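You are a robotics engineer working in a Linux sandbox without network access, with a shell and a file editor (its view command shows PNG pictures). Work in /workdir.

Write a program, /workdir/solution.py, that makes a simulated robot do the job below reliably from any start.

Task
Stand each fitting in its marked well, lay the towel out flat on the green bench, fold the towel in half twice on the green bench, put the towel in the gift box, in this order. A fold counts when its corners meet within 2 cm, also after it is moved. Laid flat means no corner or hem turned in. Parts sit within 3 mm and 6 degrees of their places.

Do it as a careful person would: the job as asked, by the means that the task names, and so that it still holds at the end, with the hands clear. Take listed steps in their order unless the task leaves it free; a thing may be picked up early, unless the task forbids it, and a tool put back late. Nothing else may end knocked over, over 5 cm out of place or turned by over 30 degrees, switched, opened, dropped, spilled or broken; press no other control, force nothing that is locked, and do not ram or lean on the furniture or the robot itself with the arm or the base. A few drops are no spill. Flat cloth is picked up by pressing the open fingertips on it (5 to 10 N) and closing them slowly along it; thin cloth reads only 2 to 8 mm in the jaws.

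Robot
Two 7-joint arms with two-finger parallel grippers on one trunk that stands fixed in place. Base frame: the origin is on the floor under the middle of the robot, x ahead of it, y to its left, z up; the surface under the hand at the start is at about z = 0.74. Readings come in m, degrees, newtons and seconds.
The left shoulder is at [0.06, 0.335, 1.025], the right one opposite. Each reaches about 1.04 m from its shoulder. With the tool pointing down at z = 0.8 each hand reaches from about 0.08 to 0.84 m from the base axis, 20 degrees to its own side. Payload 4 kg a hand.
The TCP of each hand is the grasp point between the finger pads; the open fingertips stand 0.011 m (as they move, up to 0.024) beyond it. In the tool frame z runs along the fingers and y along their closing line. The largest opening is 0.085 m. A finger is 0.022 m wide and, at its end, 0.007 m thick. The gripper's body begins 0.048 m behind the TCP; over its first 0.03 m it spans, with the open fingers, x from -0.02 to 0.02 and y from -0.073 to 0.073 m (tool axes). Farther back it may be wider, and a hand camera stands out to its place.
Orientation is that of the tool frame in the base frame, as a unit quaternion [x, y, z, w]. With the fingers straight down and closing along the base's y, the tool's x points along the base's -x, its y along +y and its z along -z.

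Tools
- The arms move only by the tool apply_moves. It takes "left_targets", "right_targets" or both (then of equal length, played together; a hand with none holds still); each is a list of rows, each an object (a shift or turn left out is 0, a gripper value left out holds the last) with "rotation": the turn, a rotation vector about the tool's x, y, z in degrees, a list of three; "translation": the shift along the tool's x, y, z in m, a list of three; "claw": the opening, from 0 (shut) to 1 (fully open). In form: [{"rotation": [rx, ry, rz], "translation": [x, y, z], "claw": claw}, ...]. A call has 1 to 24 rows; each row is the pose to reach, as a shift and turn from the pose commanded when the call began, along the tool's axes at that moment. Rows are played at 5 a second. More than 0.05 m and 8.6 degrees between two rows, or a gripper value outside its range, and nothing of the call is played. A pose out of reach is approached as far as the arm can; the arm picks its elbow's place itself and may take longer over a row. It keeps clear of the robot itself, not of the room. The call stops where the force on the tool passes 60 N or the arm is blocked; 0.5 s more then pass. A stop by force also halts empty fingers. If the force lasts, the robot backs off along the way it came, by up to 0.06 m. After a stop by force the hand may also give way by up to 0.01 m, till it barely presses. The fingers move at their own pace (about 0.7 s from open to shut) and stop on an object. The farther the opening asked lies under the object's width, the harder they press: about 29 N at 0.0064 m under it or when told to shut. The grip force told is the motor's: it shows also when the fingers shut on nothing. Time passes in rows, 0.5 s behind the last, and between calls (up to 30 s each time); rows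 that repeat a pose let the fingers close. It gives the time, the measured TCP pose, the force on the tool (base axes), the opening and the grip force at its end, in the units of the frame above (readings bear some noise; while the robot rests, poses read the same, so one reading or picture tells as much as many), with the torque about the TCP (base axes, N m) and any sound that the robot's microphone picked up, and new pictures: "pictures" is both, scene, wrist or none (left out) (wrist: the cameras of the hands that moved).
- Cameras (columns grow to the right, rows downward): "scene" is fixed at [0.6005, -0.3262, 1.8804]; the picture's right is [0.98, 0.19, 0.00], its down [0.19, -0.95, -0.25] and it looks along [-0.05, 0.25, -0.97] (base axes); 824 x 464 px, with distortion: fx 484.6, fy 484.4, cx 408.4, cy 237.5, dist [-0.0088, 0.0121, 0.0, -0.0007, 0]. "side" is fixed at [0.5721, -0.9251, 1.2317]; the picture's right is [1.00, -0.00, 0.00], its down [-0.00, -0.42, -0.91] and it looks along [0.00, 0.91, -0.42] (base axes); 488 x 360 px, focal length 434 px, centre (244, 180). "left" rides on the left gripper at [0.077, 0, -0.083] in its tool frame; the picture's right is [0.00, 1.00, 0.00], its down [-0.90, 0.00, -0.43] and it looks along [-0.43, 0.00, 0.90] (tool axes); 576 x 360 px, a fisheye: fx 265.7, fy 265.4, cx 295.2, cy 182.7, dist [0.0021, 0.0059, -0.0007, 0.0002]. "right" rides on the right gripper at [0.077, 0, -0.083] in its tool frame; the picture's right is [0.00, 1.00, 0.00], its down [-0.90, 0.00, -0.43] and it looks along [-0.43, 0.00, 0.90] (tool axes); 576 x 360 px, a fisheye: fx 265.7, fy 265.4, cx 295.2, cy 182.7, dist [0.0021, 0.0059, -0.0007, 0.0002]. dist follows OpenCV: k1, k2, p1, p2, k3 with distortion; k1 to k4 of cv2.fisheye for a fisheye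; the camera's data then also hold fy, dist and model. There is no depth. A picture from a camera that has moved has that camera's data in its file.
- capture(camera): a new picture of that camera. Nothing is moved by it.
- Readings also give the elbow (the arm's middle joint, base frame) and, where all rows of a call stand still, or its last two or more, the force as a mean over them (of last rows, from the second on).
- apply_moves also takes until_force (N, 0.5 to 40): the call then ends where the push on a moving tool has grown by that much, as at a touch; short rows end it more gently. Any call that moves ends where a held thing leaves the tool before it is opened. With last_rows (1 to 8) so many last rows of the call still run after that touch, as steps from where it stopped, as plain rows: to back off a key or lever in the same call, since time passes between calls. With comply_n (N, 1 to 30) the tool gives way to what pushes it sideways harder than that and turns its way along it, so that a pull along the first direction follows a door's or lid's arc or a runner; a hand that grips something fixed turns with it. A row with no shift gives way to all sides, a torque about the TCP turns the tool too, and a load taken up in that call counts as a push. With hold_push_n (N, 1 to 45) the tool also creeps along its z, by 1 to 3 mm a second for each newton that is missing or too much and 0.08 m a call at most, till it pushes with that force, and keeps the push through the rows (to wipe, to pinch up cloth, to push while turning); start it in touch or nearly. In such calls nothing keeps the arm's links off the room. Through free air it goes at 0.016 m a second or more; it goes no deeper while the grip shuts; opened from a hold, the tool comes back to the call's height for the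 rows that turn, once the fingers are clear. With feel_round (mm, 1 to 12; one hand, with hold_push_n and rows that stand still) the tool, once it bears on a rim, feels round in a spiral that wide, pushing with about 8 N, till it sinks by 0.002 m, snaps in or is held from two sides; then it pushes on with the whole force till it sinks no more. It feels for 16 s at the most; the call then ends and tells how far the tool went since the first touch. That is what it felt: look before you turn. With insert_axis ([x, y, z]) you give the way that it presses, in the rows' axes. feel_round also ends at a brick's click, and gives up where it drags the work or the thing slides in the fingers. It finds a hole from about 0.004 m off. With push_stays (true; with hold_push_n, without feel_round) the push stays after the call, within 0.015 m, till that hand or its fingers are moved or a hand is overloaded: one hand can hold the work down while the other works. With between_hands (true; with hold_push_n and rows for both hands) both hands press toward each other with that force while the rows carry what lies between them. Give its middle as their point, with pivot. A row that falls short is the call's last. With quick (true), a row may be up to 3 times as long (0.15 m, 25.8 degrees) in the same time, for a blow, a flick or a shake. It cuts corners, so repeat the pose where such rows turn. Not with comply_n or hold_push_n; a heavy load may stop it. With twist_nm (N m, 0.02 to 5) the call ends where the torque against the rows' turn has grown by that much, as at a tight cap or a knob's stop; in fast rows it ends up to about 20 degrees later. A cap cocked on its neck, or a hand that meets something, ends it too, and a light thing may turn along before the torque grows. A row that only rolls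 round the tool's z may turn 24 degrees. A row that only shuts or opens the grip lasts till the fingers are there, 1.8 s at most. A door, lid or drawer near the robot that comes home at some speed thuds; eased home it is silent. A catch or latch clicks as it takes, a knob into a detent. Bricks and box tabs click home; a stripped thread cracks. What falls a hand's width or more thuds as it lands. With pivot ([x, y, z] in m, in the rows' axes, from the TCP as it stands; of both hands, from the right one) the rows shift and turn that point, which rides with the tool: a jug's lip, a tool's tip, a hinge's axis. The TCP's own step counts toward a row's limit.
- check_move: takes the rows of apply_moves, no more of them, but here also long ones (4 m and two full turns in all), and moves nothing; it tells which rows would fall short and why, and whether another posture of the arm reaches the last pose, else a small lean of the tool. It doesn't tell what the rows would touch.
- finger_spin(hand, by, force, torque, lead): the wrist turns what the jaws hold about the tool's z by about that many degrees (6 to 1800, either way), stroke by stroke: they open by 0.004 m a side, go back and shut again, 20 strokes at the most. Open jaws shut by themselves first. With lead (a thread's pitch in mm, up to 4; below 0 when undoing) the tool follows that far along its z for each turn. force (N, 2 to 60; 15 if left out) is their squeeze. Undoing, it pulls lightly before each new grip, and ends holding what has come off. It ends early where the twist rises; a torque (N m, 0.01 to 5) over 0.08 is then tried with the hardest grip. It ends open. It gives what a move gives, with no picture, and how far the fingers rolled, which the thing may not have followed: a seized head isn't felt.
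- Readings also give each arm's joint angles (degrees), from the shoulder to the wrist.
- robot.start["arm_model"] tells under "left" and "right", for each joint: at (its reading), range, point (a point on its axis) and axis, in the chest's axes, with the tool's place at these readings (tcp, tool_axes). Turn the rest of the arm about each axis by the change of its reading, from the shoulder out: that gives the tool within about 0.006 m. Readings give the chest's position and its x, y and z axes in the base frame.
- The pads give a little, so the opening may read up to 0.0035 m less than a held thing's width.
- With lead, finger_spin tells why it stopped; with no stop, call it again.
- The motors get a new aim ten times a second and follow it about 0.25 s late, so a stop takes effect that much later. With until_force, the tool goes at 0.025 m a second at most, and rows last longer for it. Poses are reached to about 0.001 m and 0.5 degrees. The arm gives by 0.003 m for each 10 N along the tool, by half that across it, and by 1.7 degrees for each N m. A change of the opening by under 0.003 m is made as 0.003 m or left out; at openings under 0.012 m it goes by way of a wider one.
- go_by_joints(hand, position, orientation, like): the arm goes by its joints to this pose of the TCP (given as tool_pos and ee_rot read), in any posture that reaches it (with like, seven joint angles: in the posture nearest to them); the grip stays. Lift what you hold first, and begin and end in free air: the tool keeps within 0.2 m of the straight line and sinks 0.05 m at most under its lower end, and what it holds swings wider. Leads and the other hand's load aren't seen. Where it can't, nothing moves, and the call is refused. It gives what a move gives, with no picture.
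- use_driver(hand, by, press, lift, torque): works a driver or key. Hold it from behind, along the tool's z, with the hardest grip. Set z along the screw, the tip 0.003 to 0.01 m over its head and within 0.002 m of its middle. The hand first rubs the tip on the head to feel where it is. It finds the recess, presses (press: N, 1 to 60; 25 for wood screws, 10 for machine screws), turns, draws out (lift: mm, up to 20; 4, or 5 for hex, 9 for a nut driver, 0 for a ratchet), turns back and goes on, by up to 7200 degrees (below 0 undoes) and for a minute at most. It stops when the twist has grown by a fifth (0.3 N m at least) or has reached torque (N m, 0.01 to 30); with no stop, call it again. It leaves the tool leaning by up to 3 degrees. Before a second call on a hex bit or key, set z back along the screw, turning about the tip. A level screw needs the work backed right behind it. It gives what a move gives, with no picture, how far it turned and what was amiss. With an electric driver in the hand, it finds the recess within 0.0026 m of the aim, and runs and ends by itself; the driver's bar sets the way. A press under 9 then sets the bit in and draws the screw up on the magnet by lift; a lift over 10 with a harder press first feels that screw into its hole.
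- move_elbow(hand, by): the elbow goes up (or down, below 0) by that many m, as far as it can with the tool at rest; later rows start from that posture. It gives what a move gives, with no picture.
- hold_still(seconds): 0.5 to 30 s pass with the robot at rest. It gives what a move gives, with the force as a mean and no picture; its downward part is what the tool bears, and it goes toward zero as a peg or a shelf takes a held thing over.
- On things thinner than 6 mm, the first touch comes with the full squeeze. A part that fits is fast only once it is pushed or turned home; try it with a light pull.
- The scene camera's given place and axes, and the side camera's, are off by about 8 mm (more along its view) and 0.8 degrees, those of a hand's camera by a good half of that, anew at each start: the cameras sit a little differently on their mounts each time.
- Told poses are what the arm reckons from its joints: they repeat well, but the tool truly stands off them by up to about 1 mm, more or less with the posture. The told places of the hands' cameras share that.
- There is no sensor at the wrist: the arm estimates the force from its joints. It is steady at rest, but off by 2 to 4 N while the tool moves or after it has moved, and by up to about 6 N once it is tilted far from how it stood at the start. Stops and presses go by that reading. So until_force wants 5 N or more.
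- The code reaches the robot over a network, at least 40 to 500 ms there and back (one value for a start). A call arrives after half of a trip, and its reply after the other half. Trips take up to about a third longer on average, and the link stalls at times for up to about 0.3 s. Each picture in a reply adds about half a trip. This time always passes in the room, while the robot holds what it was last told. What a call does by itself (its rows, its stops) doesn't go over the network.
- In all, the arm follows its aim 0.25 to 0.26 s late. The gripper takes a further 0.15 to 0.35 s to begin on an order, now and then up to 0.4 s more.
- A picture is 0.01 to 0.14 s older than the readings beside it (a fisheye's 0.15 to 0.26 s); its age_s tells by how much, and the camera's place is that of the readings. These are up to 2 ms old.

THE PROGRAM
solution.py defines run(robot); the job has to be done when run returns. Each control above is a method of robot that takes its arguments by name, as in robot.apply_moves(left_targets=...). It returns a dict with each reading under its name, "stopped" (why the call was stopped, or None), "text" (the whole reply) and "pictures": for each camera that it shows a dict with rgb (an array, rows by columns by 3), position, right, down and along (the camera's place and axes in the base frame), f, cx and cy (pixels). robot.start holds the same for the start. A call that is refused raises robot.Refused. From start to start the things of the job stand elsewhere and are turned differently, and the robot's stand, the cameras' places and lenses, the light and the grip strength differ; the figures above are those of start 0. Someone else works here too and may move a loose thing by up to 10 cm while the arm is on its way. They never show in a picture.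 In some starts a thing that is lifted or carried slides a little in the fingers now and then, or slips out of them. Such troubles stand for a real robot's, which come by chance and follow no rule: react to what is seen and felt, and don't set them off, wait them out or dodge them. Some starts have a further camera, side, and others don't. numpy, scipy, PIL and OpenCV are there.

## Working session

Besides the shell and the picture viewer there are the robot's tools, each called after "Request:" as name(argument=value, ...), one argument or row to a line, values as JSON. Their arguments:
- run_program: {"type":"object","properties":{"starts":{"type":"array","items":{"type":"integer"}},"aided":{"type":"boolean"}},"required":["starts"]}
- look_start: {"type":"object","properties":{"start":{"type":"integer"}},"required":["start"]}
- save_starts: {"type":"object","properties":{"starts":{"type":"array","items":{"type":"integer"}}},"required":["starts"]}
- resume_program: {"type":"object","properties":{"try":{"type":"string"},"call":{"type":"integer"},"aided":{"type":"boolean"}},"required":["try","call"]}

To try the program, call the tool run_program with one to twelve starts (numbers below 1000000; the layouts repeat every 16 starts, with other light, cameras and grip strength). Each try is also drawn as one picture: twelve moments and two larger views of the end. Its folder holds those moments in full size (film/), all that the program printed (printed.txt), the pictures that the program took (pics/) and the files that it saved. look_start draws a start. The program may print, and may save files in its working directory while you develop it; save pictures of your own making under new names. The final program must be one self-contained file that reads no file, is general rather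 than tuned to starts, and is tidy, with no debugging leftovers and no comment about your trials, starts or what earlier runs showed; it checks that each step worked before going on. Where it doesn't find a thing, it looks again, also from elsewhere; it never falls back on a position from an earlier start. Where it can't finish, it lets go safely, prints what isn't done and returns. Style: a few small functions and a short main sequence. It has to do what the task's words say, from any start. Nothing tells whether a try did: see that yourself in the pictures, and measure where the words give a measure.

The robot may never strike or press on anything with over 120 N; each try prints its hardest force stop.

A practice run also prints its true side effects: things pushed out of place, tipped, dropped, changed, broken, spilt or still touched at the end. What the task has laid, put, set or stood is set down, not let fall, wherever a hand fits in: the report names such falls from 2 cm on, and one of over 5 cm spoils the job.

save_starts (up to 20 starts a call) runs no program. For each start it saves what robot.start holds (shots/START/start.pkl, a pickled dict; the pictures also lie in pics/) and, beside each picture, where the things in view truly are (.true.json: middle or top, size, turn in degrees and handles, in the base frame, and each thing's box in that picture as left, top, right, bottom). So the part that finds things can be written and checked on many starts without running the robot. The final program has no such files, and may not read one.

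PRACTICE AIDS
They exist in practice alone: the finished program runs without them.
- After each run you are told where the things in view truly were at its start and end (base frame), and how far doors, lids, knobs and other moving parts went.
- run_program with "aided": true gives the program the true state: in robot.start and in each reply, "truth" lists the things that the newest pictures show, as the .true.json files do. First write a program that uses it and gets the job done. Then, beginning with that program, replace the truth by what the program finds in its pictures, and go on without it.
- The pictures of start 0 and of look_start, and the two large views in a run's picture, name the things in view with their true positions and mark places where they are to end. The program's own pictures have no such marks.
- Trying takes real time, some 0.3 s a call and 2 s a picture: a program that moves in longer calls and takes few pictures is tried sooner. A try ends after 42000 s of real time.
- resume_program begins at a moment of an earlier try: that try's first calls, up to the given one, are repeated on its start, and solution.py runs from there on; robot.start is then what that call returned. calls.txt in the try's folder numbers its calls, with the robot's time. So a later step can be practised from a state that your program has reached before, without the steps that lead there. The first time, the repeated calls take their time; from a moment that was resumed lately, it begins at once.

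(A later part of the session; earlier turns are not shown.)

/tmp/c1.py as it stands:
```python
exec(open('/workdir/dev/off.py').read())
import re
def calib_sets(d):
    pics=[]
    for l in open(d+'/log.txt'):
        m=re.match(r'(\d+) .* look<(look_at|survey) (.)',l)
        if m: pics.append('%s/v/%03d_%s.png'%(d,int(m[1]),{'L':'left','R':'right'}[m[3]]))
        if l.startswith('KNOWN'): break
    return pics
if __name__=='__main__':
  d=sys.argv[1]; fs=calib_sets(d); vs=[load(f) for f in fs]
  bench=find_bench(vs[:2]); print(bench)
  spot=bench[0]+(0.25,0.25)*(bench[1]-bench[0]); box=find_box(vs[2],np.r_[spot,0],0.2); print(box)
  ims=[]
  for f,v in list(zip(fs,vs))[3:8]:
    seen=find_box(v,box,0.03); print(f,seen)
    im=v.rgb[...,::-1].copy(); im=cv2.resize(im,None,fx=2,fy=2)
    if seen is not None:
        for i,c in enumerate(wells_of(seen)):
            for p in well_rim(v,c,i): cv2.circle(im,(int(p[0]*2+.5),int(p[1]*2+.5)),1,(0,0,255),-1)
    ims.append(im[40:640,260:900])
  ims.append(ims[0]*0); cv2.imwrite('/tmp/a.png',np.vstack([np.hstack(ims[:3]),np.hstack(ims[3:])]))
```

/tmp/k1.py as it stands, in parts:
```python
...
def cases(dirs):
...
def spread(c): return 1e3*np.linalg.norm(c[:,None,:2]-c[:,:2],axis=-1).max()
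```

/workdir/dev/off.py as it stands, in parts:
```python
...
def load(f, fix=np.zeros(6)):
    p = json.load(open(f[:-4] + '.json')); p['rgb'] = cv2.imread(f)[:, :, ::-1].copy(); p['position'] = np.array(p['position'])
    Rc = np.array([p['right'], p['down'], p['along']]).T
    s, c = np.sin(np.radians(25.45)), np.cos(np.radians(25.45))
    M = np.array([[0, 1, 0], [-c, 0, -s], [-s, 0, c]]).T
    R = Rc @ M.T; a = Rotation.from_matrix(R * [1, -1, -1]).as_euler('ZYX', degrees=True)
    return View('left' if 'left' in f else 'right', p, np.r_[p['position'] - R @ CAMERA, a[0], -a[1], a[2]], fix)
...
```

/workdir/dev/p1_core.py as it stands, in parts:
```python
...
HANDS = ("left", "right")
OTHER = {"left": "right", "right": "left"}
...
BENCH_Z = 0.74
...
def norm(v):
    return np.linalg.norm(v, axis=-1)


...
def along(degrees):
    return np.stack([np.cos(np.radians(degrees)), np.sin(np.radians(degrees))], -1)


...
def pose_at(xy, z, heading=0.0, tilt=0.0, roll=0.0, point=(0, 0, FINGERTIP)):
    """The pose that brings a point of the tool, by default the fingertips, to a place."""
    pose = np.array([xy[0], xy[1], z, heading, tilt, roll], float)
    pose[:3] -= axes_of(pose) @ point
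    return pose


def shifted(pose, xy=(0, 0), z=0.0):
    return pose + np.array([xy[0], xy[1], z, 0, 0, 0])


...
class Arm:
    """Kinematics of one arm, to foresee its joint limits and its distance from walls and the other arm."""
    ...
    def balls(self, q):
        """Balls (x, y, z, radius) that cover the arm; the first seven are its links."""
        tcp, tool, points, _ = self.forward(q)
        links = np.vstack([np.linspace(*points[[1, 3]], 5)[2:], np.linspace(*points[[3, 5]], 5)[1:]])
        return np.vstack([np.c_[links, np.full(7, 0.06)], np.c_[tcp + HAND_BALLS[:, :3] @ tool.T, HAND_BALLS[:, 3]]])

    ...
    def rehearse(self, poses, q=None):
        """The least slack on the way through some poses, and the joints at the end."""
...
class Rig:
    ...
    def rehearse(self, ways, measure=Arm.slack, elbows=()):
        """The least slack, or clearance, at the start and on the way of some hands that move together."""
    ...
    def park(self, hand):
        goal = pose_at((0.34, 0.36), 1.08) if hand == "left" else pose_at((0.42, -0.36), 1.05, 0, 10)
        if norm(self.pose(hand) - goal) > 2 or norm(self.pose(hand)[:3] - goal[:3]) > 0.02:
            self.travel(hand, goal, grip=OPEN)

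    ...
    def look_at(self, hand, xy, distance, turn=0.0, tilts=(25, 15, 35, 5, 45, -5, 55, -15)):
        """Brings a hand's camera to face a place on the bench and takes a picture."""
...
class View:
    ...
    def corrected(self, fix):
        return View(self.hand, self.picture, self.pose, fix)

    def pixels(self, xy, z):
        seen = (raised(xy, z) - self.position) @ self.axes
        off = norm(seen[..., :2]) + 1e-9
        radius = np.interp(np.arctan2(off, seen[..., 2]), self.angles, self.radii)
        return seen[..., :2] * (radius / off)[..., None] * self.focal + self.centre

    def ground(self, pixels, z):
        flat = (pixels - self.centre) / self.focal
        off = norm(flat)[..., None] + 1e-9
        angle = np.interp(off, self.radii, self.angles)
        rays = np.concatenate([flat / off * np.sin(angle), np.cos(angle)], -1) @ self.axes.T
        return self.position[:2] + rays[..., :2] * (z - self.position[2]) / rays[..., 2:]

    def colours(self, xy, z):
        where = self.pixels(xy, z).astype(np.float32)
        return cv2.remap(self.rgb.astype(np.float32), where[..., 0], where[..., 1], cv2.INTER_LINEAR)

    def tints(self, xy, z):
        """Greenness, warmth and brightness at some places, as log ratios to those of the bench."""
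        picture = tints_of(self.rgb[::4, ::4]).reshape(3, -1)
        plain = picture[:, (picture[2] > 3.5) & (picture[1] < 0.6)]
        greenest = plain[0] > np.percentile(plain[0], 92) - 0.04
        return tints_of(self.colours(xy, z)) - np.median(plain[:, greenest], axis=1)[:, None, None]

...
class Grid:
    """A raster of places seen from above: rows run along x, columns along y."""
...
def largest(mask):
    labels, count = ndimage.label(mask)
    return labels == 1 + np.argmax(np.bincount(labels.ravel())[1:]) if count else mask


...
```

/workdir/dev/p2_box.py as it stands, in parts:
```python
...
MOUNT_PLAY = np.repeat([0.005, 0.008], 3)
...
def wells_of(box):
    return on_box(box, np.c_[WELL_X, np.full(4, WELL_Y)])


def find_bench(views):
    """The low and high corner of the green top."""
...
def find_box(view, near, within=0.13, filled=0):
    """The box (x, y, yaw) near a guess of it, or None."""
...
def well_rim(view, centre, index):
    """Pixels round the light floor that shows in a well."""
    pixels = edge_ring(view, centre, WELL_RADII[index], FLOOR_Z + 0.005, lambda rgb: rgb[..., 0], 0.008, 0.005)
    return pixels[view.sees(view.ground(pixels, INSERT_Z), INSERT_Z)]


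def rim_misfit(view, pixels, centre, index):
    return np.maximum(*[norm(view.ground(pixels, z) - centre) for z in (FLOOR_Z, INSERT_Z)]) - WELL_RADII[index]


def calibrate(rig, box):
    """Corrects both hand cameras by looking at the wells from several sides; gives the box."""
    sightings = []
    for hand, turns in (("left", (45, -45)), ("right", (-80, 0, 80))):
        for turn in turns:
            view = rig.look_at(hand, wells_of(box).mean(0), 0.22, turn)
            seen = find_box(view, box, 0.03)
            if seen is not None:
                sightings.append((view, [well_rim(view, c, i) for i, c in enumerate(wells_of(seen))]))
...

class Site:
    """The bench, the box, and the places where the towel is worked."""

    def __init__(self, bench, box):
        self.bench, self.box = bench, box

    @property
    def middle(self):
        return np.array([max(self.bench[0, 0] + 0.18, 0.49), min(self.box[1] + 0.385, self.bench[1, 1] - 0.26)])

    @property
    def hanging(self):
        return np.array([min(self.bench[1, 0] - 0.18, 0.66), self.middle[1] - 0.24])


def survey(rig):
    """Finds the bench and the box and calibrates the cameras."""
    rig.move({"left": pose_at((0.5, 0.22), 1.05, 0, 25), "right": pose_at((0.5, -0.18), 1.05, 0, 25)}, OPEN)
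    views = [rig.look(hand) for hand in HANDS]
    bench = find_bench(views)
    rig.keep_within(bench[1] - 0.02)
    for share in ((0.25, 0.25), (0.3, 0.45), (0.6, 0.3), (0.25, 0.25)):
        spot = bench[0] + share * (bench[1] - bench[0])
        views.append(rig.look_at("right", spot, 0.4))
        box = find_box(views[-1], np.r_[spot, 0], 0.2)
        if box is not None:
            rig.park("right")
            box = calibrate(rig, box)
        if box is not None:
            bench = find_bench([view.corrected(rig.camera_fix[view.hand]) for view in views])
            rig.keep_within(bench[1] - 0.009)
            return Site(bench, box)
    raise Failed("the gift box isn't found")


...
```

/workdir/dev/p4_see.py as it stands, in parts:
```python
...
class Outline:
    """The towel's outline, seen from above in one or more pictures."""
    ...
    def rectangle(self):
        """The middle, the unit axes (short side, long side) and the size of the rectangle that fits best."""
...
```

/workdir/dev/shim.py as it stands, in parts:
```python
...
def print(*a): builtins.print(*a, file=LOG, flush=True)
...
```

View /tmp/a.png

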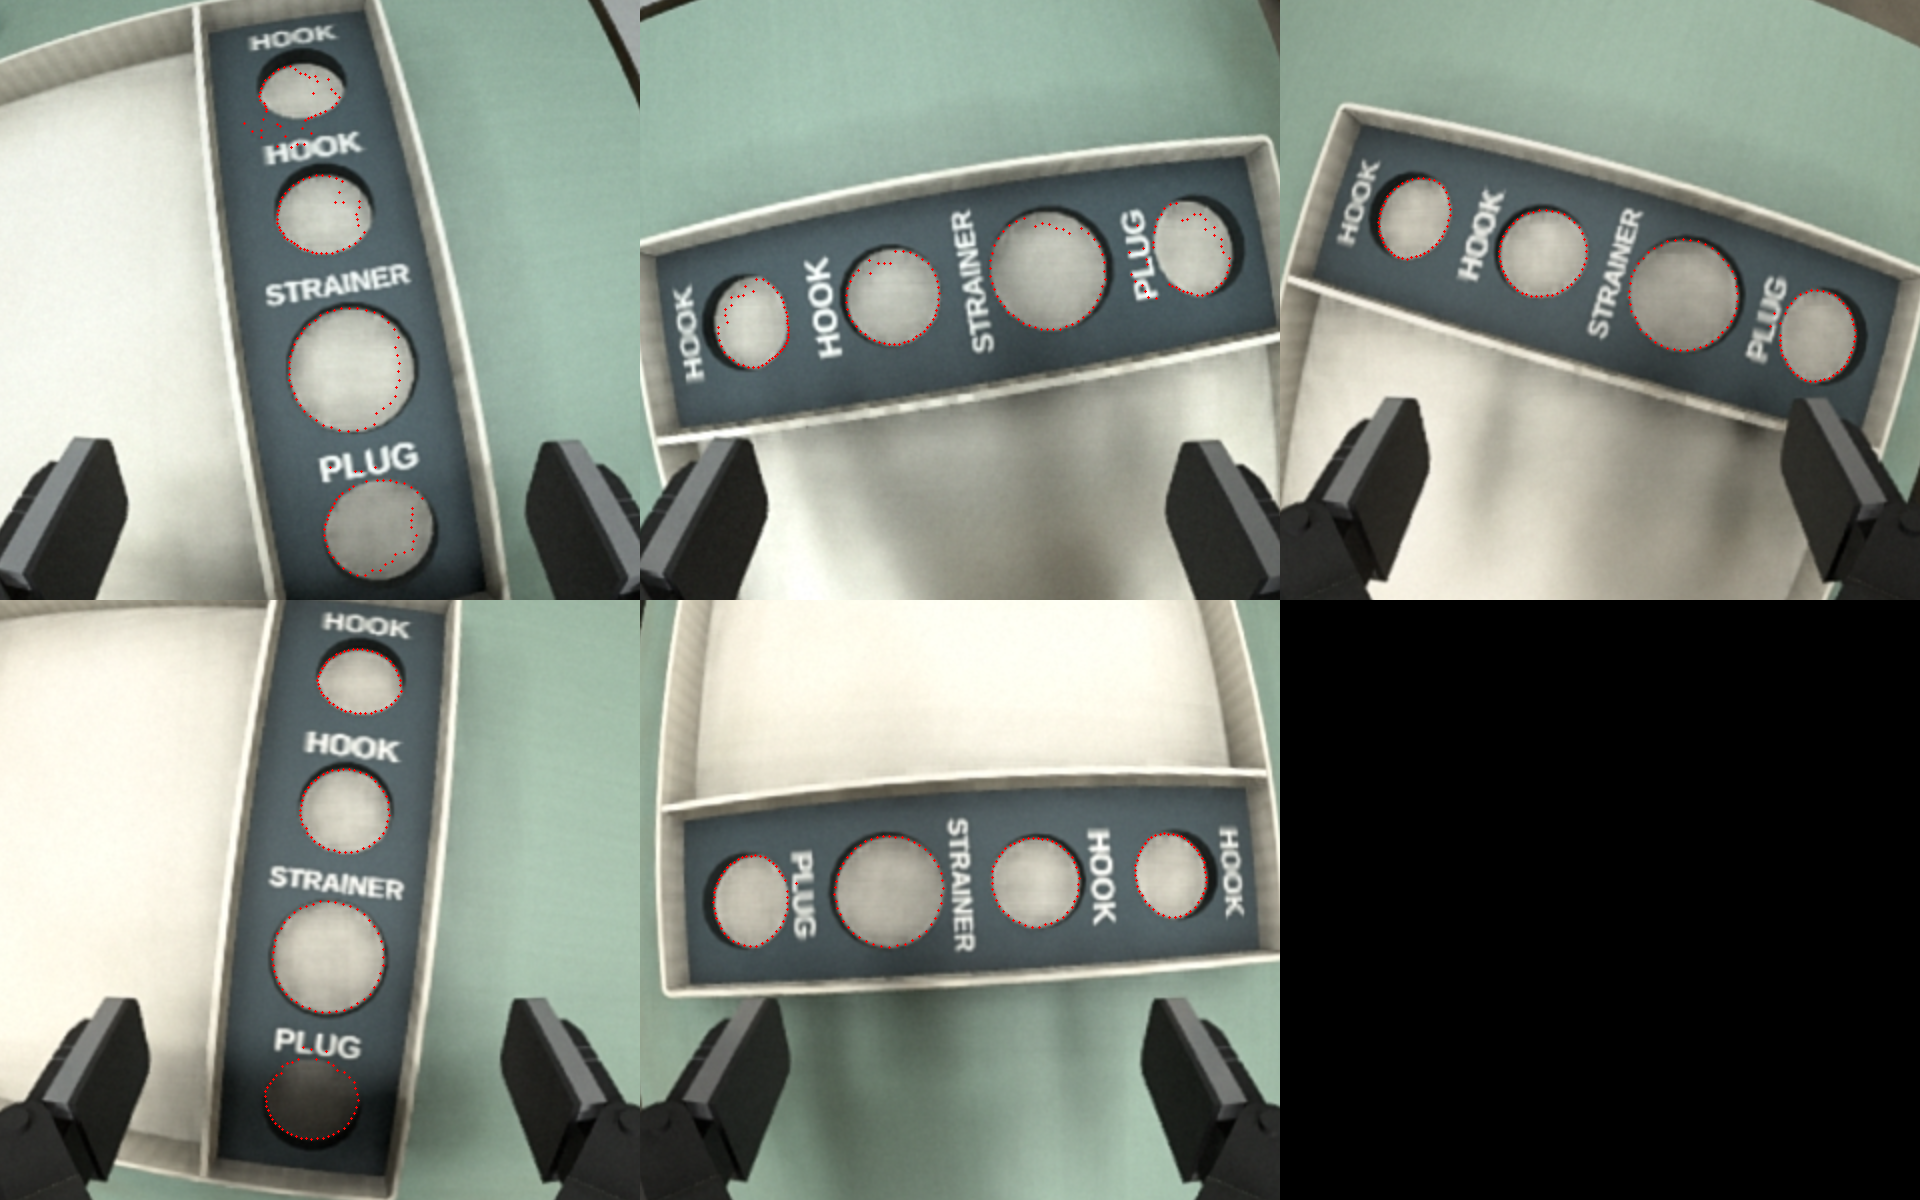

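```bash
cd /workdir; cat dev/ed.py; python3 - <<'E'
exec(open('/workdir/dev/ed.py').read())
s=open('/workdir/dev/p2_box.py').read()
a=s.index('def calibrate(rig, box):'); b=s.index('class Site:')
new='''def fit_mounts(views, box):
    """The corrections of both cameras' places, and the box, that suit the wells in some pictures; or None."""
    def parts(guess):
        fixes = dict(zip(HANDS, guess[:12].reshape(2, 6)))
        centres = wells_of(guess[12:15]) + guess[15:].reshape(-1, 1, 2)
        return fixes, [view.corrected(fixes[view.hand]) for view in views], centres

    def errors(guess):
        return np.concatenate([rim_misfit(view, rim[index], centre[index], index)
                               for view, centre, rim in zip(*parts(guess)[1:], rims) for index in range(4)])

    def misfit(guess):
        return np.r_[0.5 * np.tanh(errors(guess) / 0.0006), guess[:12] / np.tile(MOUNT_PLAY, 2), guess[15:] / 0.0007]

    guess, seen = np.r_[np.zeros(12), box, np.zeros(2 * len(views))], [find_box(view, box, 0.03) for view in views]
    if any(found is None for found in seen):
        return None
    sightings = zip(views, map(wells_of, seen))
    for _ in range(3):
        rims = [[well_rim(view, centre[index], index) for index in range(4)] for view, centre in sightings]
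        guess = least_squares(misfit, guess, x_scale="jac").x
        sightings = zip(*parts(guess)[1:])
    return (parts(guess)[0], guess[12:15]) if np.percentile(np.abs(errors(guess)), 75) < 0.001 else None


def calibrate(rig, box):
    """Corrects both hand cameras by looking at the wells from several sides; gives the box, or None."""
    views = []
    for hand, turns in (("left", (45, -45)), ("right", (-80, 0, 80))):
        rig.park(OTHER[hand])
        views += [rig.look_at(hand, wells_of(box).mean(0), 0.22, turn) for turn in turns]
    rig.camera_fix, box = fit_mounts(views, box) or (rig.camera_fix, None)
    return box


'''
s=s[:a]+new+s[b:]
s=s.replace('''        if box is not None:
            rig.park("right")
            box = calibrate(rig, box)
''','''        if box is not None:
            box = calibrate(rig, box)
''')
open('/workdir/dev/p2_box.py','w').write(s)
E
cat > /tmp/c2.py <<'E'
__name__='x'
exec(open('/tmp/c1.py').read())
_p=np.percentile
def perc(a,q,**k):
    r=_p(a,q,**k)
    if q==75 and np.ndim(q)==0: print('   p75 %.2f p90 %.2f n %d'%(r*1e3,_p(a,90)*1e3,len(a)),end=' ')
    return r
for d in sys.argv[1:]:
    fs=calib_sets(d); vs=[load(f) for f in fs[:8]]
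    bench=find_bench(vs[:2]); spot=bench[0]+(0.25,0.25)*(bench[1]-bench[0]); box=find_box(vs[2],np.r_[spot,0],0.2)
    np.percentile=lambda a,q,**k: perc(a,q,**k) if np.ndim(q)==0 else _p(a,q,**k)
    t=time.time(); r=fit_mounts(vs[3:8],box); np.percentile=_p
    old=pickle.load(open(d+'/fit.pkl','rb')) if os.path.exists(d+'/fit.pkl') else None
    print(d[-11:],'%.1fs'%(time.time()-t), None if r is None else (r[1], [(r[0][h]*1e3).round(1) for h in HANDS] if old is None else [((r[0][h]-old['fix'][h])*1e3).round(1) for h in HANDS]))
E
python3 /tmp/c2.py runs/028_* runs/022_*
```

```text
def sub(f,a,b):
    f='/workdir/dev/'+f; s=open(f).read(); assert a in s,(f,a); open(f,'w').write(s.replace(a,b))
def cut(f,a,b,new):
    f='/workdir/dev/'+f; s=open(f).read(); i=s.index(a); j=s.index(b,i) if b else len(s); open(f,'w').write(s[:i]+new+s[j:])
   p75 0.19 p90 0.27 n 922 028_start74 1.3s (array([ 0.4454, -0.0949, -0.1232]), [array([-0.1, -0.1, -0. , -0.7,  0.3, -0. ]), array([-0.1,  0.1,  0. ,  0.5,  0.3,  0.1])])
   p75 0.19 p90 0.29 n 934 028_start75 1.4s (array([ 0.3962, -0.1454, -0.0733]), [array([ 0.1,  0.1,  0. ,  0.4, -0.3, -0.1]), array([ 0.2,  0. ,  0.1,  0.1, -0.8, -0. ])])
   p75 0.21 p90 0.31 n 953 028_start76 1.2s (array([ 0.396 , -0.1951, -0.1824]), [array([ 0.1,  0.1, -0. ,  0.6, -0.4, -0.1]), array([ 0. , -0.1, -0. , -0.4, -0. , -0. ])])
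   p75 0.21 p90 0.31 n 943 028_start77 1.2s (array([ 0.4448, -0.1448, -0.0355]), [array([-0.1,  0.2, -0. ,  1. ,  0.4,  0. ]), array([ 0. , -0.2,  0. , -0.8, -0. ,  0. ])])
   p75 0.20 p90 0.29 n 950 028_start78 2.1s (array([ 0.4955, -0.1947, -0.1372]), [array([ 0.9, -0.5, 15.7,  3.2,  1.6, -2.3]), array([ 1.4,  4.1, -0.4, -0.5,  2.2,  2.4])])
   p75 0.20 p90 0.31 n 934 028_start79 1.1s (array([ 0.3952, -0.1445, -0.0855]), [array([-0.1, -0. ,  0. , -0.1,  0.6,  0. ]), array([-0.2,  0. ,  0. ,  0.2,  0.7,  0. ])])
   p75 0.20 p90 0.31 n 937 028_start80 1.6s (array([ 0.4447, -0.1455,  0.2341]), [array([-0.6, -0.1, -0.2, -0.8,  2.6,  0.2]), array([-0.1,  0. , -0. ,  0.1,  0.2, -0.3])])
   p75 0.23 p90 0.43 n 956 028_start81 1.7s (array([ 0.3949, -0.1947,  0.172 ]), [array([ 0.1, -0. , -0. , -0. , -0.2, -0.3]), array([ 0.1, -0.1,  0.4, -0. , -0.9,  0.3])])
   p75 0.27 p90 0.39 n 921 028_start82 1.3s (array([ 0.3455, -0.1954,  0.0174]), [array([-0.1,  0.1,  0. ,  0.4,  0.3,  0.1]), array([-0. ,  0. , -0. ,  0.1,  0.1, -0.2])])
   p75 0.19 p90 0.29 n 926 028_start83 1.1s (array([ 0.3447, -0.1448,  0.4863]), [array([ 0.1,  0.1, -0. ,  0.4, -0.3, -0. ]), array([-0. , -0.1,  0. , -0.4,  0.1,  0. ])])
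   p75 0.21 p90 0.33 n 951 028_start84 1.1s (array([ 0.4451, -0.1944,  0.2569]), [array([-0.1, -0.1, -0. , -0.2,  0.4, -0. ]), array([ 0. ,  0. ,  0. ,  0.1, -0.1, -0.1])])
   p75 0.18 p90 0.26 n 941 028_start85 1.2s (array([ 0.345 , -0.1948, -0.073 ]), [array([ 0.1,  0. , -0. ,  0.1, -0.3,  0.1]), array([ 0.1, -0. , -0. , -0.3, -0.3,  0.1])])
   p75 0.20 p90 0.29 n 933 022_start51 2.4s (array([ 0.3464, -0.1458, -0.328 ]), [array([-3.8, -1.1, 15.3, -4.6,  0.1, -2.2]), array([  1.3,  -0.3,   9.2, -14.4,  -0.6,   0.7])])
   p75 0.20 p90 0.29 n 938 022_start63 1.2s (array([ 0.3953, -0.1455,  0.0068]), [array([-0. , -0. , -0.1, -0.2,  0.1, -0.1]), array([-0.1,  0.1, -0. ,  0.3,  0.6,  0. ])])
   p75 0.22 p90 0.33 n 944 022_start64 1.3s (array([ 0.4447, -0.1443, -0.195 ]), [array([-0. ,  0.1,  0. ,  0.2,  0.1,  0.1]), array([-0. , -0.1,  0. , -0.4,  0.1, -0. ])])
   p75 0.23 p90 0.32 n 947 022_start65 1.2s (array([ 0.394, -0.195, -0.109]), [array([ 0. ,  0.1, -0. ,  0.3, -0.1,  0.1]), array([ 0. , -0.1, -0. , -0.2, -0.1, -0.1])])
   p75 0.19 p90 0.30 n 938 022_start66 1.2s (array([ 0.345 , -0.1957, -0.2822]), [array([-0. ,  0.1, -0. ,  0.2,  0.2, -0.1]), array([-0.1,  0.1,  0. ,  0.4,  0.3,  0.1])])
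   p75 0.18 p90 0.26 n 932 022_start67 1.1s (array([ 0.3456, -0.145 , -0.2121]), [array([ 0.1, -0. , -0. , -0.2, -0.4,  0. ]), array([ 0.1,  0.1,  0. ,  0.5, -0.4,  0.1])])
   p75 0.18 p90 0.27 n 948 022_start68 1.3s (array([ 0.4446, -0.1948, -0.0089]), [array([ 0. , -0. ,  0. ,  0.1, -0.2,  0. ]), array([-0. , -0.1, -0.1, -0. ,  0.2, -0.1])])
   p75 0.20 p90 0.31 n 936 022_start69 1.3s (array([ 0.3434, -0.1955,  0.4714]), [array([-0. ,  0. ,  0. ,  0.3,  0.2,  0.2]), array([-0. , -0.2, -0.2, -0.6,  0.1,  0.4])])
   p75 0.18 p90 0.28 n 955 022_start70 1.1s (array([ 0.4947, -0.1948,  0.0114]), [array([-0. , -0. ,  0. , -0.1,  0.1,  0.2]), array([ 0.2,  0. ,  0. ,  0.1, -0.8, -0.2])])
   p75 0.21 p90 0.32 n 934 022_start71 1.3s (array([ 0.4958, -0.0947, -0.083 ]), [array([-0.3, -0.2,  0.3, -1.2,  1.2, -0.1]), array([ 0. ,  0.1,  0.1,  0.6, -0. ,  0.1])])
   p75 0.22 p90 0.34 n 941 022_start72 1.2s (array([ 0.345 , -0.1945, -0.0788]), [array([ 0. ,  0. , -0. ,  0.1, -0.1, -0. ]), array([-0. ,  0. ,  0. ,  0.3,  0. ,  0.1])])
   p75 0.19 p90 0.29 n 939 022_start73 1.1s (array([ 0.4446, -0.1438,  0.1375]), [array([ 0., -0., -0., -0., -0., -0.]), array([ 0.1,  0. , -0. ,  0.1, -0.4, -0. ])])
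```

```bash
cd /workdir; cat > /tmp/a1.py <<'E'
exec(open('/workdir/dev/off.py').read())
for d,xy in (('028_start77',(.33,.38)),('028_start82',(.3235,.327)),('028_start75',(.3267,.375)),('022_start69',(.33,.37))):
    S=pickle.load(open(f'runs/{d}/flat.pkl','rb')); arms={}
    for h in HANDS: arms[h]=Arm.__new__(Arm); arms[h].__dict__.update(S['arms'][h])
    a=arms['left']; print(d,S['bench'].ravel(),a.walls,Site(S['bench'],S['box']).middle)
    for tilt in (0,10,-10,20,-20,30,-30):
        p=pose_at(xy,BENCH_Z,-91,tilt); on=np.r_[.3,0,.07,0,0,15]; out=[]
        for ps in ([shifted(p,z=.11)],[shifted(p,z=.11),p],[shifted(p,z=.11),p,p+on]):
            s,q=a.rehearse(ps); own=a.balls(q) if q is not None else None
            out.append('%.3f'%s+('' if q is None else ' wall%s j%.0f'%(((a.walls-own[:,:2]-own[:,3:]).min(0)*1e3).round(),np.degrees(min((q-a.limits[:,0]).min(),(a.limits[:,1]-q).min())))))
        print('  ',tilt,out)
E
python3 /tmp/a1.py
```

```text
028_start77 [ 0.278 -0.404  0.89   0.544] [0.881 0.535] [0.49   0.2402]
   0 ['0.052 wall[478.  95.] j13', '0.025 wall[478.  95.] j6', '0.025 wall[190.  93.] j50']
   10 ['0.037 wall[478.  37.] j15', '0.037 wall[478.  37.] j9', '0.037 wall[190.  38.] j48']
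   -10 ['0.047 wall[478. 130.] j12', '0.020 wall[478. 130.] j5', '0.020 wall[190. 129.] j49']
   20 ['-0.019 wall[478. -19.] j18', '-0.019 wall[478. -19.] j13', '-0.019 wall[189. -17.] j39']
   -20 ['0.046 wall[478. 138.] j12', '0.022 wall[478. 138.] j6', '0.022 wall[190. 138.] j49']
   30 ['-0.071', '-0.071', '-0.071']
   -30 ['0.049 wall[479. 141.] j12', '0.033 wall[479. 142.] j8', '0.033 wall[190. 141.] j50']
028_start82 [ 0.174 -0.456  0.794  0.488] [0.785 0.479] [0.49   0.1896]
   0 ['0.045 wall[388.  91.] j11', '0.017 wall[389.  90.] j4', '0.017 wall[102.  91.] j48']
   10 ['0.034 wall[388.  34.] j12', '0.022 wall[388.  29.] j6', '0.022 wall[100.  35.] j49']
   -10 ['0.047 wall[389. 101.] j12', '0.020 wall[389. 127.] j5', '0.020 wall[102. 109.] j48']
   20 ['-0.022 wall[388. -22.] j13', '-0.022 wall[388. -22.] j8', '-0.022 wall[100. -20.] j40']
   -20 ['0.053 wall[389. 117.] j13', '0.031 wall[389. 135.] j8', '0.031 wall[101. 128.] j50']
   30 ['-0.075', '-0.075', '-0.075']
   -30 ['0.063 wall[389. 139.] j16', '0.048 wall[389. 139.] j12', '0.048 wall[101. 138.] j52']
028_start75 [ 0.226 -0.404  0.846  0.54 ] [0.837 0.531] [0.49   0.2396]
   0 ['0.050 wall[437.  96.] j12', '0.022 wall[437.  96.] j6', '0.022 wall[149.  94.] j49']
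   10 ['0.038 wall[437.  38.] j15', '0.034 wall[437.  38.] j8', '0.034 wall[149.  39.] j48']
   -10 ['0.045 wall[437. 131.] j11', '0.017 wall[438. 131.] j4', '0.017 wall[149. 130.] j48']
   20 ['-0.018 wall[437. -18.] j18', '-0.018 wall[437. -18.] j12', '-0.018 wall[149. -16.] j38']
   -20 ['0.045 wall[438. 139.] j11', '0.021 wall[438. 139.] j5', '0.021 wall[149. 139.] j49']
   30 ['-0.070', '-0.070', '-0.070']
   -30 ['0.048 wall[438. 142.] j12', '0.032 wall[438. 143.] j8', '0.032 wall[150. 142.] j49']
022_start69 [ 0.166 -0.456  0.79   0.492] [0.786 0.484] [0.49   0.1896]
   0 ['0.051 wall[383.  54.] j13', '0.024 wall[383.  54.] j6', '0.024 wall[95. 52.] j50']
   10 ['-0.004 wall[383.  -4.] j15', '-0.004 wall[383.  -4.] j9', '-0.004 wall[95. -4.] j49']
   -10 ['0.047 wall[383.  89.] j12', '0.020 wall[383.  89.] j5', '0.020 wall[95. 88.] j49']
   20 ['-0.060', '-0.060', '-0.060']
   -20 ['0.048 wall[383.  97.] j12', '0.024 wall[383.  97.] j6', '0.024 wall[95. 97.] j49']
   30 ['-0.112', '-0.112', '-0.112']
   -30 ['0.052 wall[384. 101.] j13', '0.036 wall[384. 101.] j9', '0.036 wall[ 95. 100.] j50']
```

```bash
cd /workdir; cat > /tmp/k5.py <<'E'
exec(open('/tmp/k1.py').read())
ims=[]
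for d,st,S in cases(sys.argv[1:]):
    c,fs=st['laid']; v=views(fs,S)[1]
    p=v.pixels(c[:,:2],c[:,2]); m=p.mean(0).astype(int)
    im=cv2.copyMakeBorder(v.rgb[...,::-1],100,100,100,100,0)[m[1]+100-60:m[1]+100+25,m[0]+100-110:m[0]+100+20]
    im=cv2.resize(im,None,fx=4.8,fy=4.8,interpolation=cv2.INTER_CUBIC)
    for q,col in zip(p,((255,0,0),(0,160,0),(0,0,255),(0,0,0))): cv2.circle(im,tuple(((q-m+(110.5,60.5))*4.8).astype(int).tolist()),2,col,-1)
    cv2.putText(im,'%s %s'%(d[-2:],(v.position-c.mean(0)).round(2)),(5,15),0,.5,(255,255,255)); ims.append(im)
cv2.imwrite('/tmp/a.png',np.vstack([np.hstack(ims[i:i+3]) for i in range(0,len(ims),3)]))
E
python3 /tmp/k5.py runs/028_*
```

```text
(no output)
```

View /tmp/a.png

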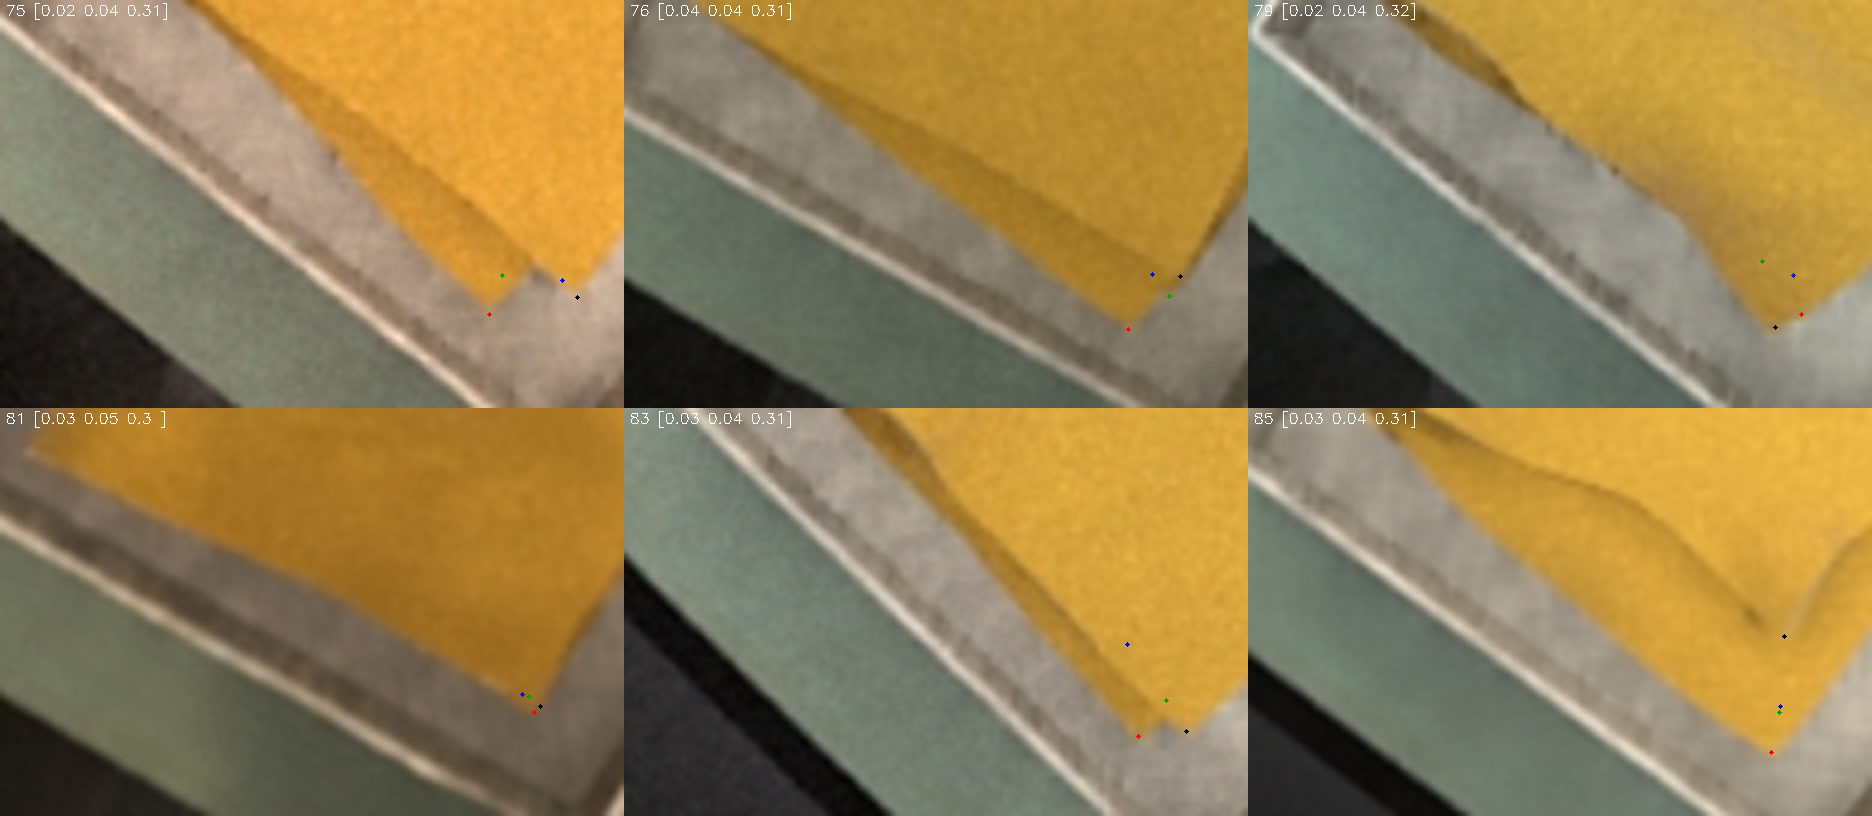

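```bash
cd /workdir; cat > /tmp/k6.py <<'E'
exec(open('/tmp/k1.py').read())
def tips_of(view, corner, inward, z, dbg=None):
    own = Grid((-0.03, -0.03), (0.1, 0.1), 0.001)
    _, warmth, light = view.tints(corner + own.xy @ inward, z)
    cloth = largest(warmth > 0.7)
    nearest = ndimage.distance_transform_edt(~ndimage.binary_erosion(cloth, iterations=ER), return_indices=True)[1]
    light = light[tuple(nearest)] + BORDER * cloth
    score = 0
    for turn in (np.asarray, np.transpose):
        steps = np.tanh(ndimage.gaussian_filter(turn(light), (1.2, 2), order=(1, 0)) / SAT)
        score += turn(np.max([np.mean([np.roll(steps, (-round(slope * k), -k), (0, 1)) for k in range(3, LEN)], 0)
                              for slope in np.linspace(-0.24, 0.24, 9)], 0))
    near = (own.xy < 0.05).all(-1) & ndimage.binary_dilation(cloth, iterations=3)
    tips = [own.xy[near][score[near].argmax()]] + [own.xy[cloth][(own.xy[cloth] @ along(a)).argmin()] for a in (22, 68)]
    if dbg is not None: dbg.update(own=own, light=light, score=score)
    return np.array(tips)
ER,BORDER,SAT,LEN=3,.03,.012,40
for a in sys.argv:
    if '=' in a: exec(a)
ims=[]; errs=[]
for d,st,S in cases([a for a in sys.argv[2:] if '=' not in a]):
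  for stage in sys.argv[1].split(','):
    c,fs=st[stage]; vs=views(fs,S); o=Outline(vs,S['bench']); cen,ax,size=o.rectangle()
    for cc in ([c] if stage!='fold1' else [c[:2],c[[3,2]]]):
        m=cc[:,:2].mean(0); inward=ax*np.sign(ax@(cen-m))[:,None]; corner=cen-(size/2)@inward
        v=min(vs,key=lambda v:norm(v.position[:2]-m)); z=cc[:,2].mean(); dbg={}
        tips=tips_of(v,corner,inward,z,dbg); own=dbg['own']
        tr=(v.ground(v.pixels(cc[:,:2],cc[:,2]),z)-corner)@inward.T
        est=spread(tips); tru=spread(tr); errs.append((norm(tips[0]-tr[-1])*1e3,est-tru))
        print(d[-11:],stage,'true %2.0f seen %2.0f est %2.0f terr %2.0f'%(spread(cc),tru,est,errs[-1][0]))
        im=np.clip(v.colours(corner+own.xy@inward,z),0,255).astype(np.uint8)[:100,:100,::-1]; L=dbg['light'][:100,:100]
        g=np.clip(128+(L-np.median(L[50:,50:]))*700,0,255).astype(np.uint8); im=cv2.resize(np.dstack([g]*3)//2+im//2,None,fx=3,fy=3,interpolation=cv2.INTER_CUBIC)
        px=lambda p:tuple((((p-own.low)/own.cell+.5)*3).astype(int)[::-1].tolist())
        for q,col in zip(tr,((255,0,0),(0,160,0),(0,0,255),(0,0,0))[4-len(tr):]): cv2.circle(im,px(q),2,col,-1)
        for q,r in zip(tips,(7,4,4)): cv2.circle(im,px(q),r,(255,255,255),1)
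        cv2.putText(im,'%s %.0f est %.0f'%(d[-2:],tru,est),(5,15),0,.5,(255,255,255)); ims.append(im)
errs=np.array(errs); print('terr med %.1f >5: %d/%d; spread err mean %.1f sd %.1f'%(np.median(errs[:,0]),(errs[:,0]>5).sum(),len(errs),errs[:,1].mean(),errs[:,1].std()))
while len(ims)%6: ims.append(ims[0]*0)
cv2.imwrite('/tmp/a.png',np.vstack([np.hstack(ims[i:i+6]) for i in range(0,len(ims),6)]))
E
python3 /tmp/k6.py fold2 runs/022_* runs/028_*
```

```text
022_start63 fold2 true 20 seen 19 est 21 terr  3
022_start64 fold2 true 14 seen 15 est  9 terr  5
022_start65 fold2 true 26 seen 26 est  4 terr  3
022_start66 fold2 true 11 seen 13 est  6 terr  1
022_start67 fold2 true 22 seen 16 est 42 terr 42
022_start68 fold2 true 28 seen 28 est 15 terr  1
022_start68 fold2 true 14 seen 17 est 13 terr  2
022_start69 fold2 true 17 seen 11 est  8 terr  3
022_start70 fold2 true 13 seen 13 est 10 terr  4
022_start71 fold2 true 25 seen 18 est 16 terr  3
022_start72 fold2 true 26 seen 21 est 20 terr  4
022_start73 fold2 true 29 seen 24 est 25 terr  3
028_start75 fold2 true 16 seen 18 est 12 terr  1
028_start76 fold2 true 18 seen 13 est 12 terr  1
028_start79 fold2 true 13 seen 16 est  3 terr  4
028_start81 fold2 true 13 seen  5 est  6 terr  9
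028_start83 fold2 true 25 seen 30 est  5 terr  3
028_start85 fold2 true 38 seen 31 est 22 terr 12
terr med 3.1 >5: 4/18; spread err mean -4.8 sd 10.5
```

View /tmp/a.png

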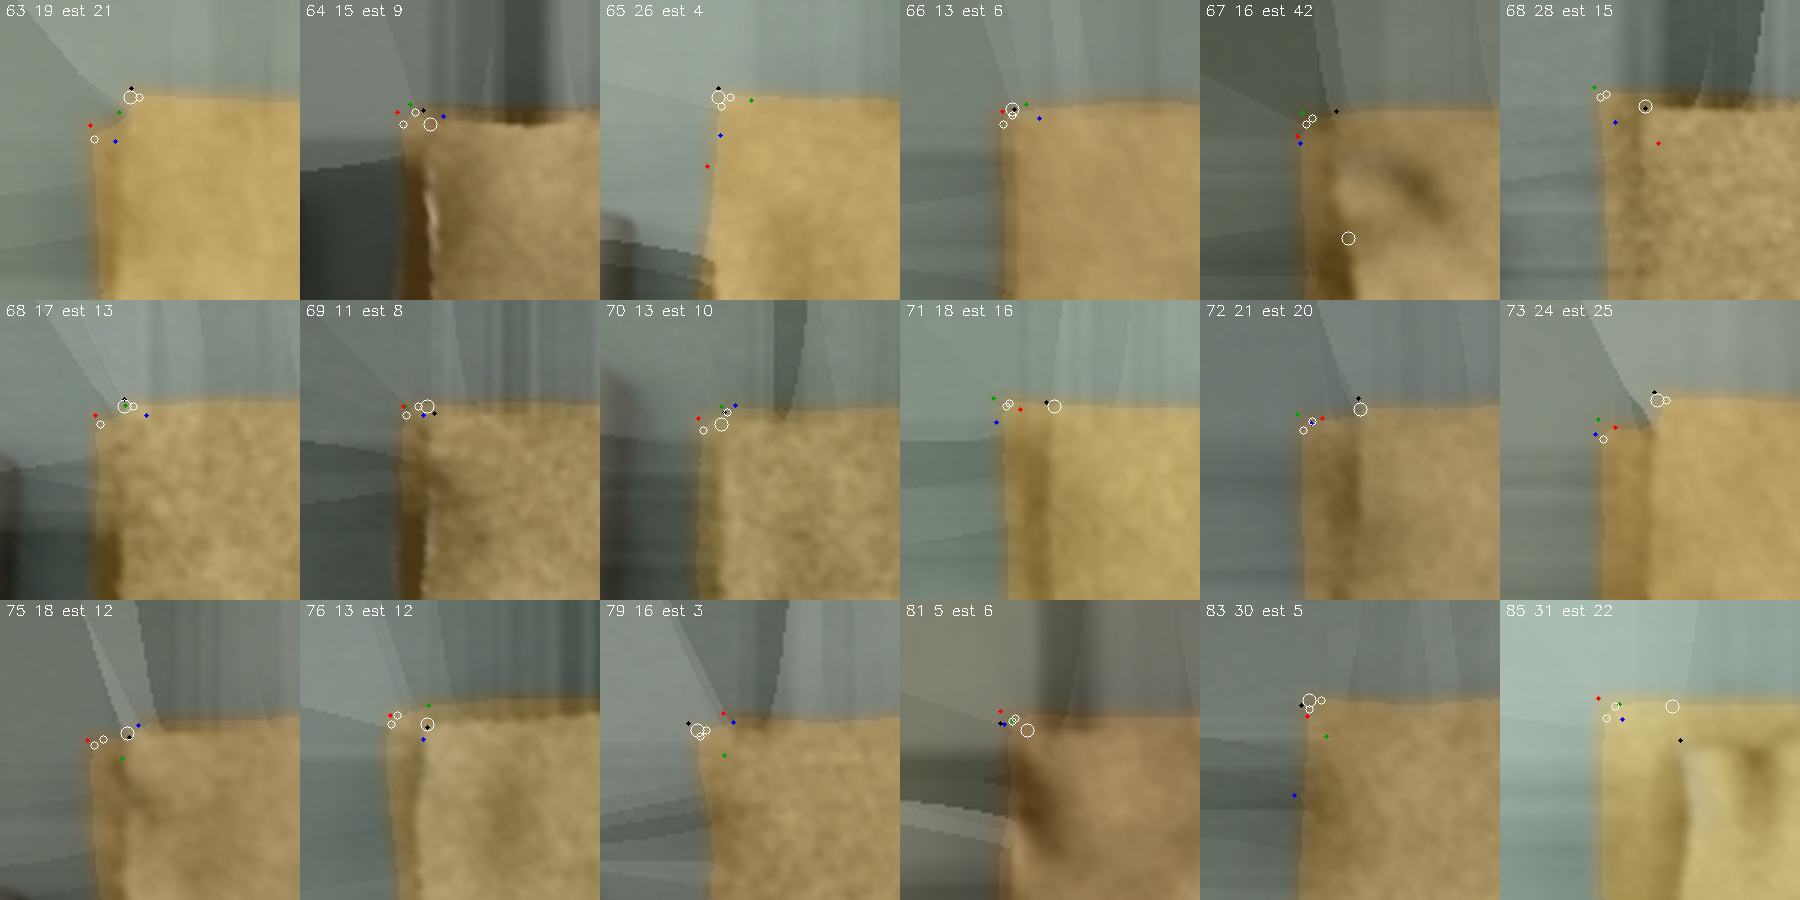

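```bash
cd /workdir; cat > /tmp/k7.py <<'E'
exec(open('/tmp/k1.py').read())
def endw(o,side):
    centre,(across,length),_=o.rectangle(); outward=length*np.sign(length[1])*side
    aside,out=(o.line-centre)@across,(o.line-centre)@outward
    reach=np.median(out[(out>0)&(np.abs(aside)<0.03)])
    fl=[np.median(aside[(np.abs(out-reach+0.03)<0.018)&(s*aside>0)]) for s in (1,-1)]
    return (fl[0]-fl[1])*1e3, across*np.sign(across[0]), outward
rows=[]
for d,st,S in cases(sys.argv[1:]):
    o0=Outline(views(st['flat'][1],S),S['bench']); c,fs=st['fold1']; o=Outline(views(fs,S),S['bench'])
    for side,bot,top in ((-1,0,1),(1,3,2)):
        w0=endw(o0,side)[0]; w,ac,ow=endw(o,side); dl=(c[top,:2]-c[bot,:2])*1e3
        rows.append((dl@ac,'%s %2d lat %3.0f len %3.0f w0 %.0f w %.1f  ex %.0f  z %.0f'%(d[-11:],side,dl@ac,dl@ow,w0,w,2*w-w0,(c[top,2]-.74)*1e3)))
    c,fs=st['fold2']; o=Outline(views(fs,S),S['bench']); w,ac,ow=endw(o,-1); dl=(c[1:,:2]-c[0,:2])*1e3
    print(d[-11:],'fold2 lat',(dl@ac).round(),'len',(dl@ow).round(),'w %.0f'%w,'max %.0f'%spread(c))
for r in sorted(rows): print(r[1])
E
python3 /tmp/k7.py runs/021_* runs/022_* runs/028_*
```

```text
021_start52 fold2 lat [-18.  -6.  -8.] len [ 4.  8. -1.] w 138 max 18
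021_start53 fold2 lat [ -5.  -2. -13.] len [10. -6. -9.] w 136 max 21
021_start55 fold2 lat [ -7.  -9. -12.] len [ 6. -0. -9.] w 135 max 16
021_start57 fold2 lat [-5. -4. -5.] len [ 8.  2. -8.] w 139 max 16
021_start60 fold2 lat [-9. -2. -5.] len [ -2. -15. -21.] w 136 max 22
021_start61 fold2 lat [-9. -6. -7.] len [ 10.  -7. -14.] w 138 max 23
021_start62 fold2 lat [-4. -4. -7.] len [ 5.  2. -7.] w 136 max 12
022_start63 fold2 lat [ 7. -0.  7.] len [ -4.   3. -16.] w 143 max 20
022_start64 fold2 lat [ 1. -4. -6.] len [ 7.  8. -5.] w 139 max 14
022_start65 fold2 lat [ 10. -13.  11.] len [-15.  -3.  -9.] w 145 max 26
022_start66 fold2 lat [ 2. -4. -8.] len [ 1.  5. -4.] w 140 max 11
022_start67 fold2 lat [ 7. -4. -0.] len [ -4.  -5. -22.] w 140 max 22
022_start68 fold2 lat [  8. -11.  -2.] len [  1. -20. -20.] w 139 max 28
022_start68 fold2 lat [ 1. -4. -1.] len [ 4. 11. -2.] w 138 max 14
022_start69 fold2 lat [ 1. -1. -6.] len [  3.   1. -13.] w 137 max 17
022_start70 fold2 lat [-2. -8. -8.] len [ 2.  7. -6.] w 137 max 13
022_start71 fold2 lat [ 5. -1. -3.] len [ -2. -13. -25.] w 138 max 25
022_start72 fold2 lat [ 0. -4. -1.] len [  2.  -9. -24.] w 140 max 26
022_start73 fold2 lat [ 2. -4.  4.] len [ -4. -13. -29.] w 145 max 29
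028_start75 fold2 lat [-13.  -9. -10.] len [ 3. 10. -6.] w 137 max 16
028_start76 fold2 lat [ 9.  3. -5.] len [ -4.   6. -10.] w 138 max 18
028_start79 fold2 lat [-13.  -0.  -8.] len [-0. -2.  1.] w 138 max 13
028_start81 fold2 lat [ -1.  -1. -10.] len [-5. -4. -9.] w 138 max 13
028_start83 fold2 lat [19. 23. 22.] len [-13.  -9. -13.] w 144 max 25
028_start85 fold2 lat [  2.   1. -19.] len [ -2.   2. -30.] w 138 max 38
022_start68  1 lat -31 len -14 w0 273 w 122.1  ex -29  z 18
022_start65  1 lat -17 len -15 w0 273 w 137.8  ex 3  z 9
021_start52 -1 lat -15 len   6 w0 271 w 138.0  ex 5  z 13
028_start79 -1 lat -13 len   0 w0 266 w 135.6  ex 5  z 12
028_start75 -1 lat -13 len   3 w0 272 w 135.1  ex -2  z 9
021_start60 -1 lat -10 len  -2 w0 269 w 132.0  ex -5  z 19
021_start61 -1 lat -10 len  11 w0 271 w 133.9  ex -3  z 15
021_start55 -1 lat  -8 len   7 w0 271 w 134.0  ex -3  z 14
021_start62 -1 lat  -6 len   5 w0 266 w 134.7  ex 4  z 19
021_start53 -1 lat  -6 len  11 w0 272 w 133.0  ex -6  z 12
021_start57 -1 lat  -6 len   9 w0 267 w 136.4  ex 5  z 10
022_start73  1 lat  -3 len  -7 w0 267 w 135.4  ex 4  z 11
022_start63  1 lat  -3 len  -1 w0 268 w 137.3  ex 6  z 15
022_start70 -1 lat  -2 len   2 w0 271 w 135.2  ex -0  z 8
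028_start81 -1 lat  -1 len  -6 w0 268 w 135.2  ex 2  z 14
022_start72 -1 lat  -1 len   2 w0 268 w 136.1  ex 4  z 13
022_start64 -1 lat  -1 len   7 w0 269 w 136.9  ex 5  z 21
022_start68  1 lat  -1 len  -5 w0 273 w 137.0  ex 1  z 19
022_start67  1 lat   1 len  -9 w0 269 w 141.0  ex 13  z 15
022_start72  1 lat   1 len  -9 w0 272 w 136.5  ex 2  z 13
022_start66 -1 lat   1 len   0 w0 270 w 136.4  ex 3  z 12
022_start70  1 lat   1 len -11 w0 268 w 132.6  ex -3  z 10
022_start68 -1 lat   1 len   3 w0 270 w 136.0  ex 2  z 13
021_start61  1 lat   1 len -13 w0 267 w 135.6  ex 5  z 13
022_start69 -1 lat   2 len   3 w0 270 w 135.0  ex 0  z 12
022_start73 -1 lat   2 len  -3 w0 267 w 135.8  ex 5  z 12
028_start75  1 lat   2 len -13 w0 274 w 134.9  ex -5  z 10
022_start66  1 lat   3 len  -7 w0 274 w 138.1  ex 3  z 16
028_start85 -1 lat   3 len  -3 w0 269 w 137.8  ex 6  z 12
021_start52  1 lat   4 len  -9 w0 272 w 138.0  ex 4  z 12
021_start57  1 lat   4 len -13 w0 273 w 136.7  ex 1  z 8
022_start71  1 lat   5 len  -8 w0 269 w 140.7  ex 13  z 14
022_start71 -1 lat   5 len  -3 w0 268 w 138.0  ex 8  z 13
021_start62  1 lat   5 len -11 w0 274 w 139.2  ex 4  z 15
028_start81  1 lat   5 len -10 w0 273 w 139.5  ex 6  z 16
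021_start60  1 lat   6 len -10 w0 268 w 137.0  ex 6  z 9
028_start83  1 lat   6 len -15 w0 272 w 138.7  ex 5  z 11
021_start55  1 lat   6 len -15 w0 270 w 139.5  ex 9  z 14
022_start63 -1 lat   6 len  -4 w0 271 w 136.4  ex 2  z 13
022_start67 -1 lat   7 len  -4 w0 269 w 137.6  ex 7  z 12
022_start65 -1 lat   8 len -16 w0 268 w 134.1  ex 0  z 15
028_start85  1 lat   8 len -12 w0 274 w 136.4  ex -1  z 11
028_start76 -1 lat   8 len  -4 w0 273 w 138.0  ex 3  z 15
022_start69  1 lat   9 len -12 w0 273 w 135.6  ex -2  z 18
022_start68 -1 lat   9 len   1 w0 270 w 137.1  ex 4  z 14
022_start64  1 lat   9 len -11 w0 272 w 137.2  ex 2  z 9
028_start79  1 lat   9 len -24 w0 274 w 137.4  ex 1  z 9
028_start76  1 lat  10 len  -8 w0 270 w 139.5  ex 9  z 16
021_start53  1 lat  10 len -18 w0 269 w 137.5  ex 6  z 15
028_start83 -1 lat  16 len -15 w0 270 w 137.6  ex 5  z 14
```

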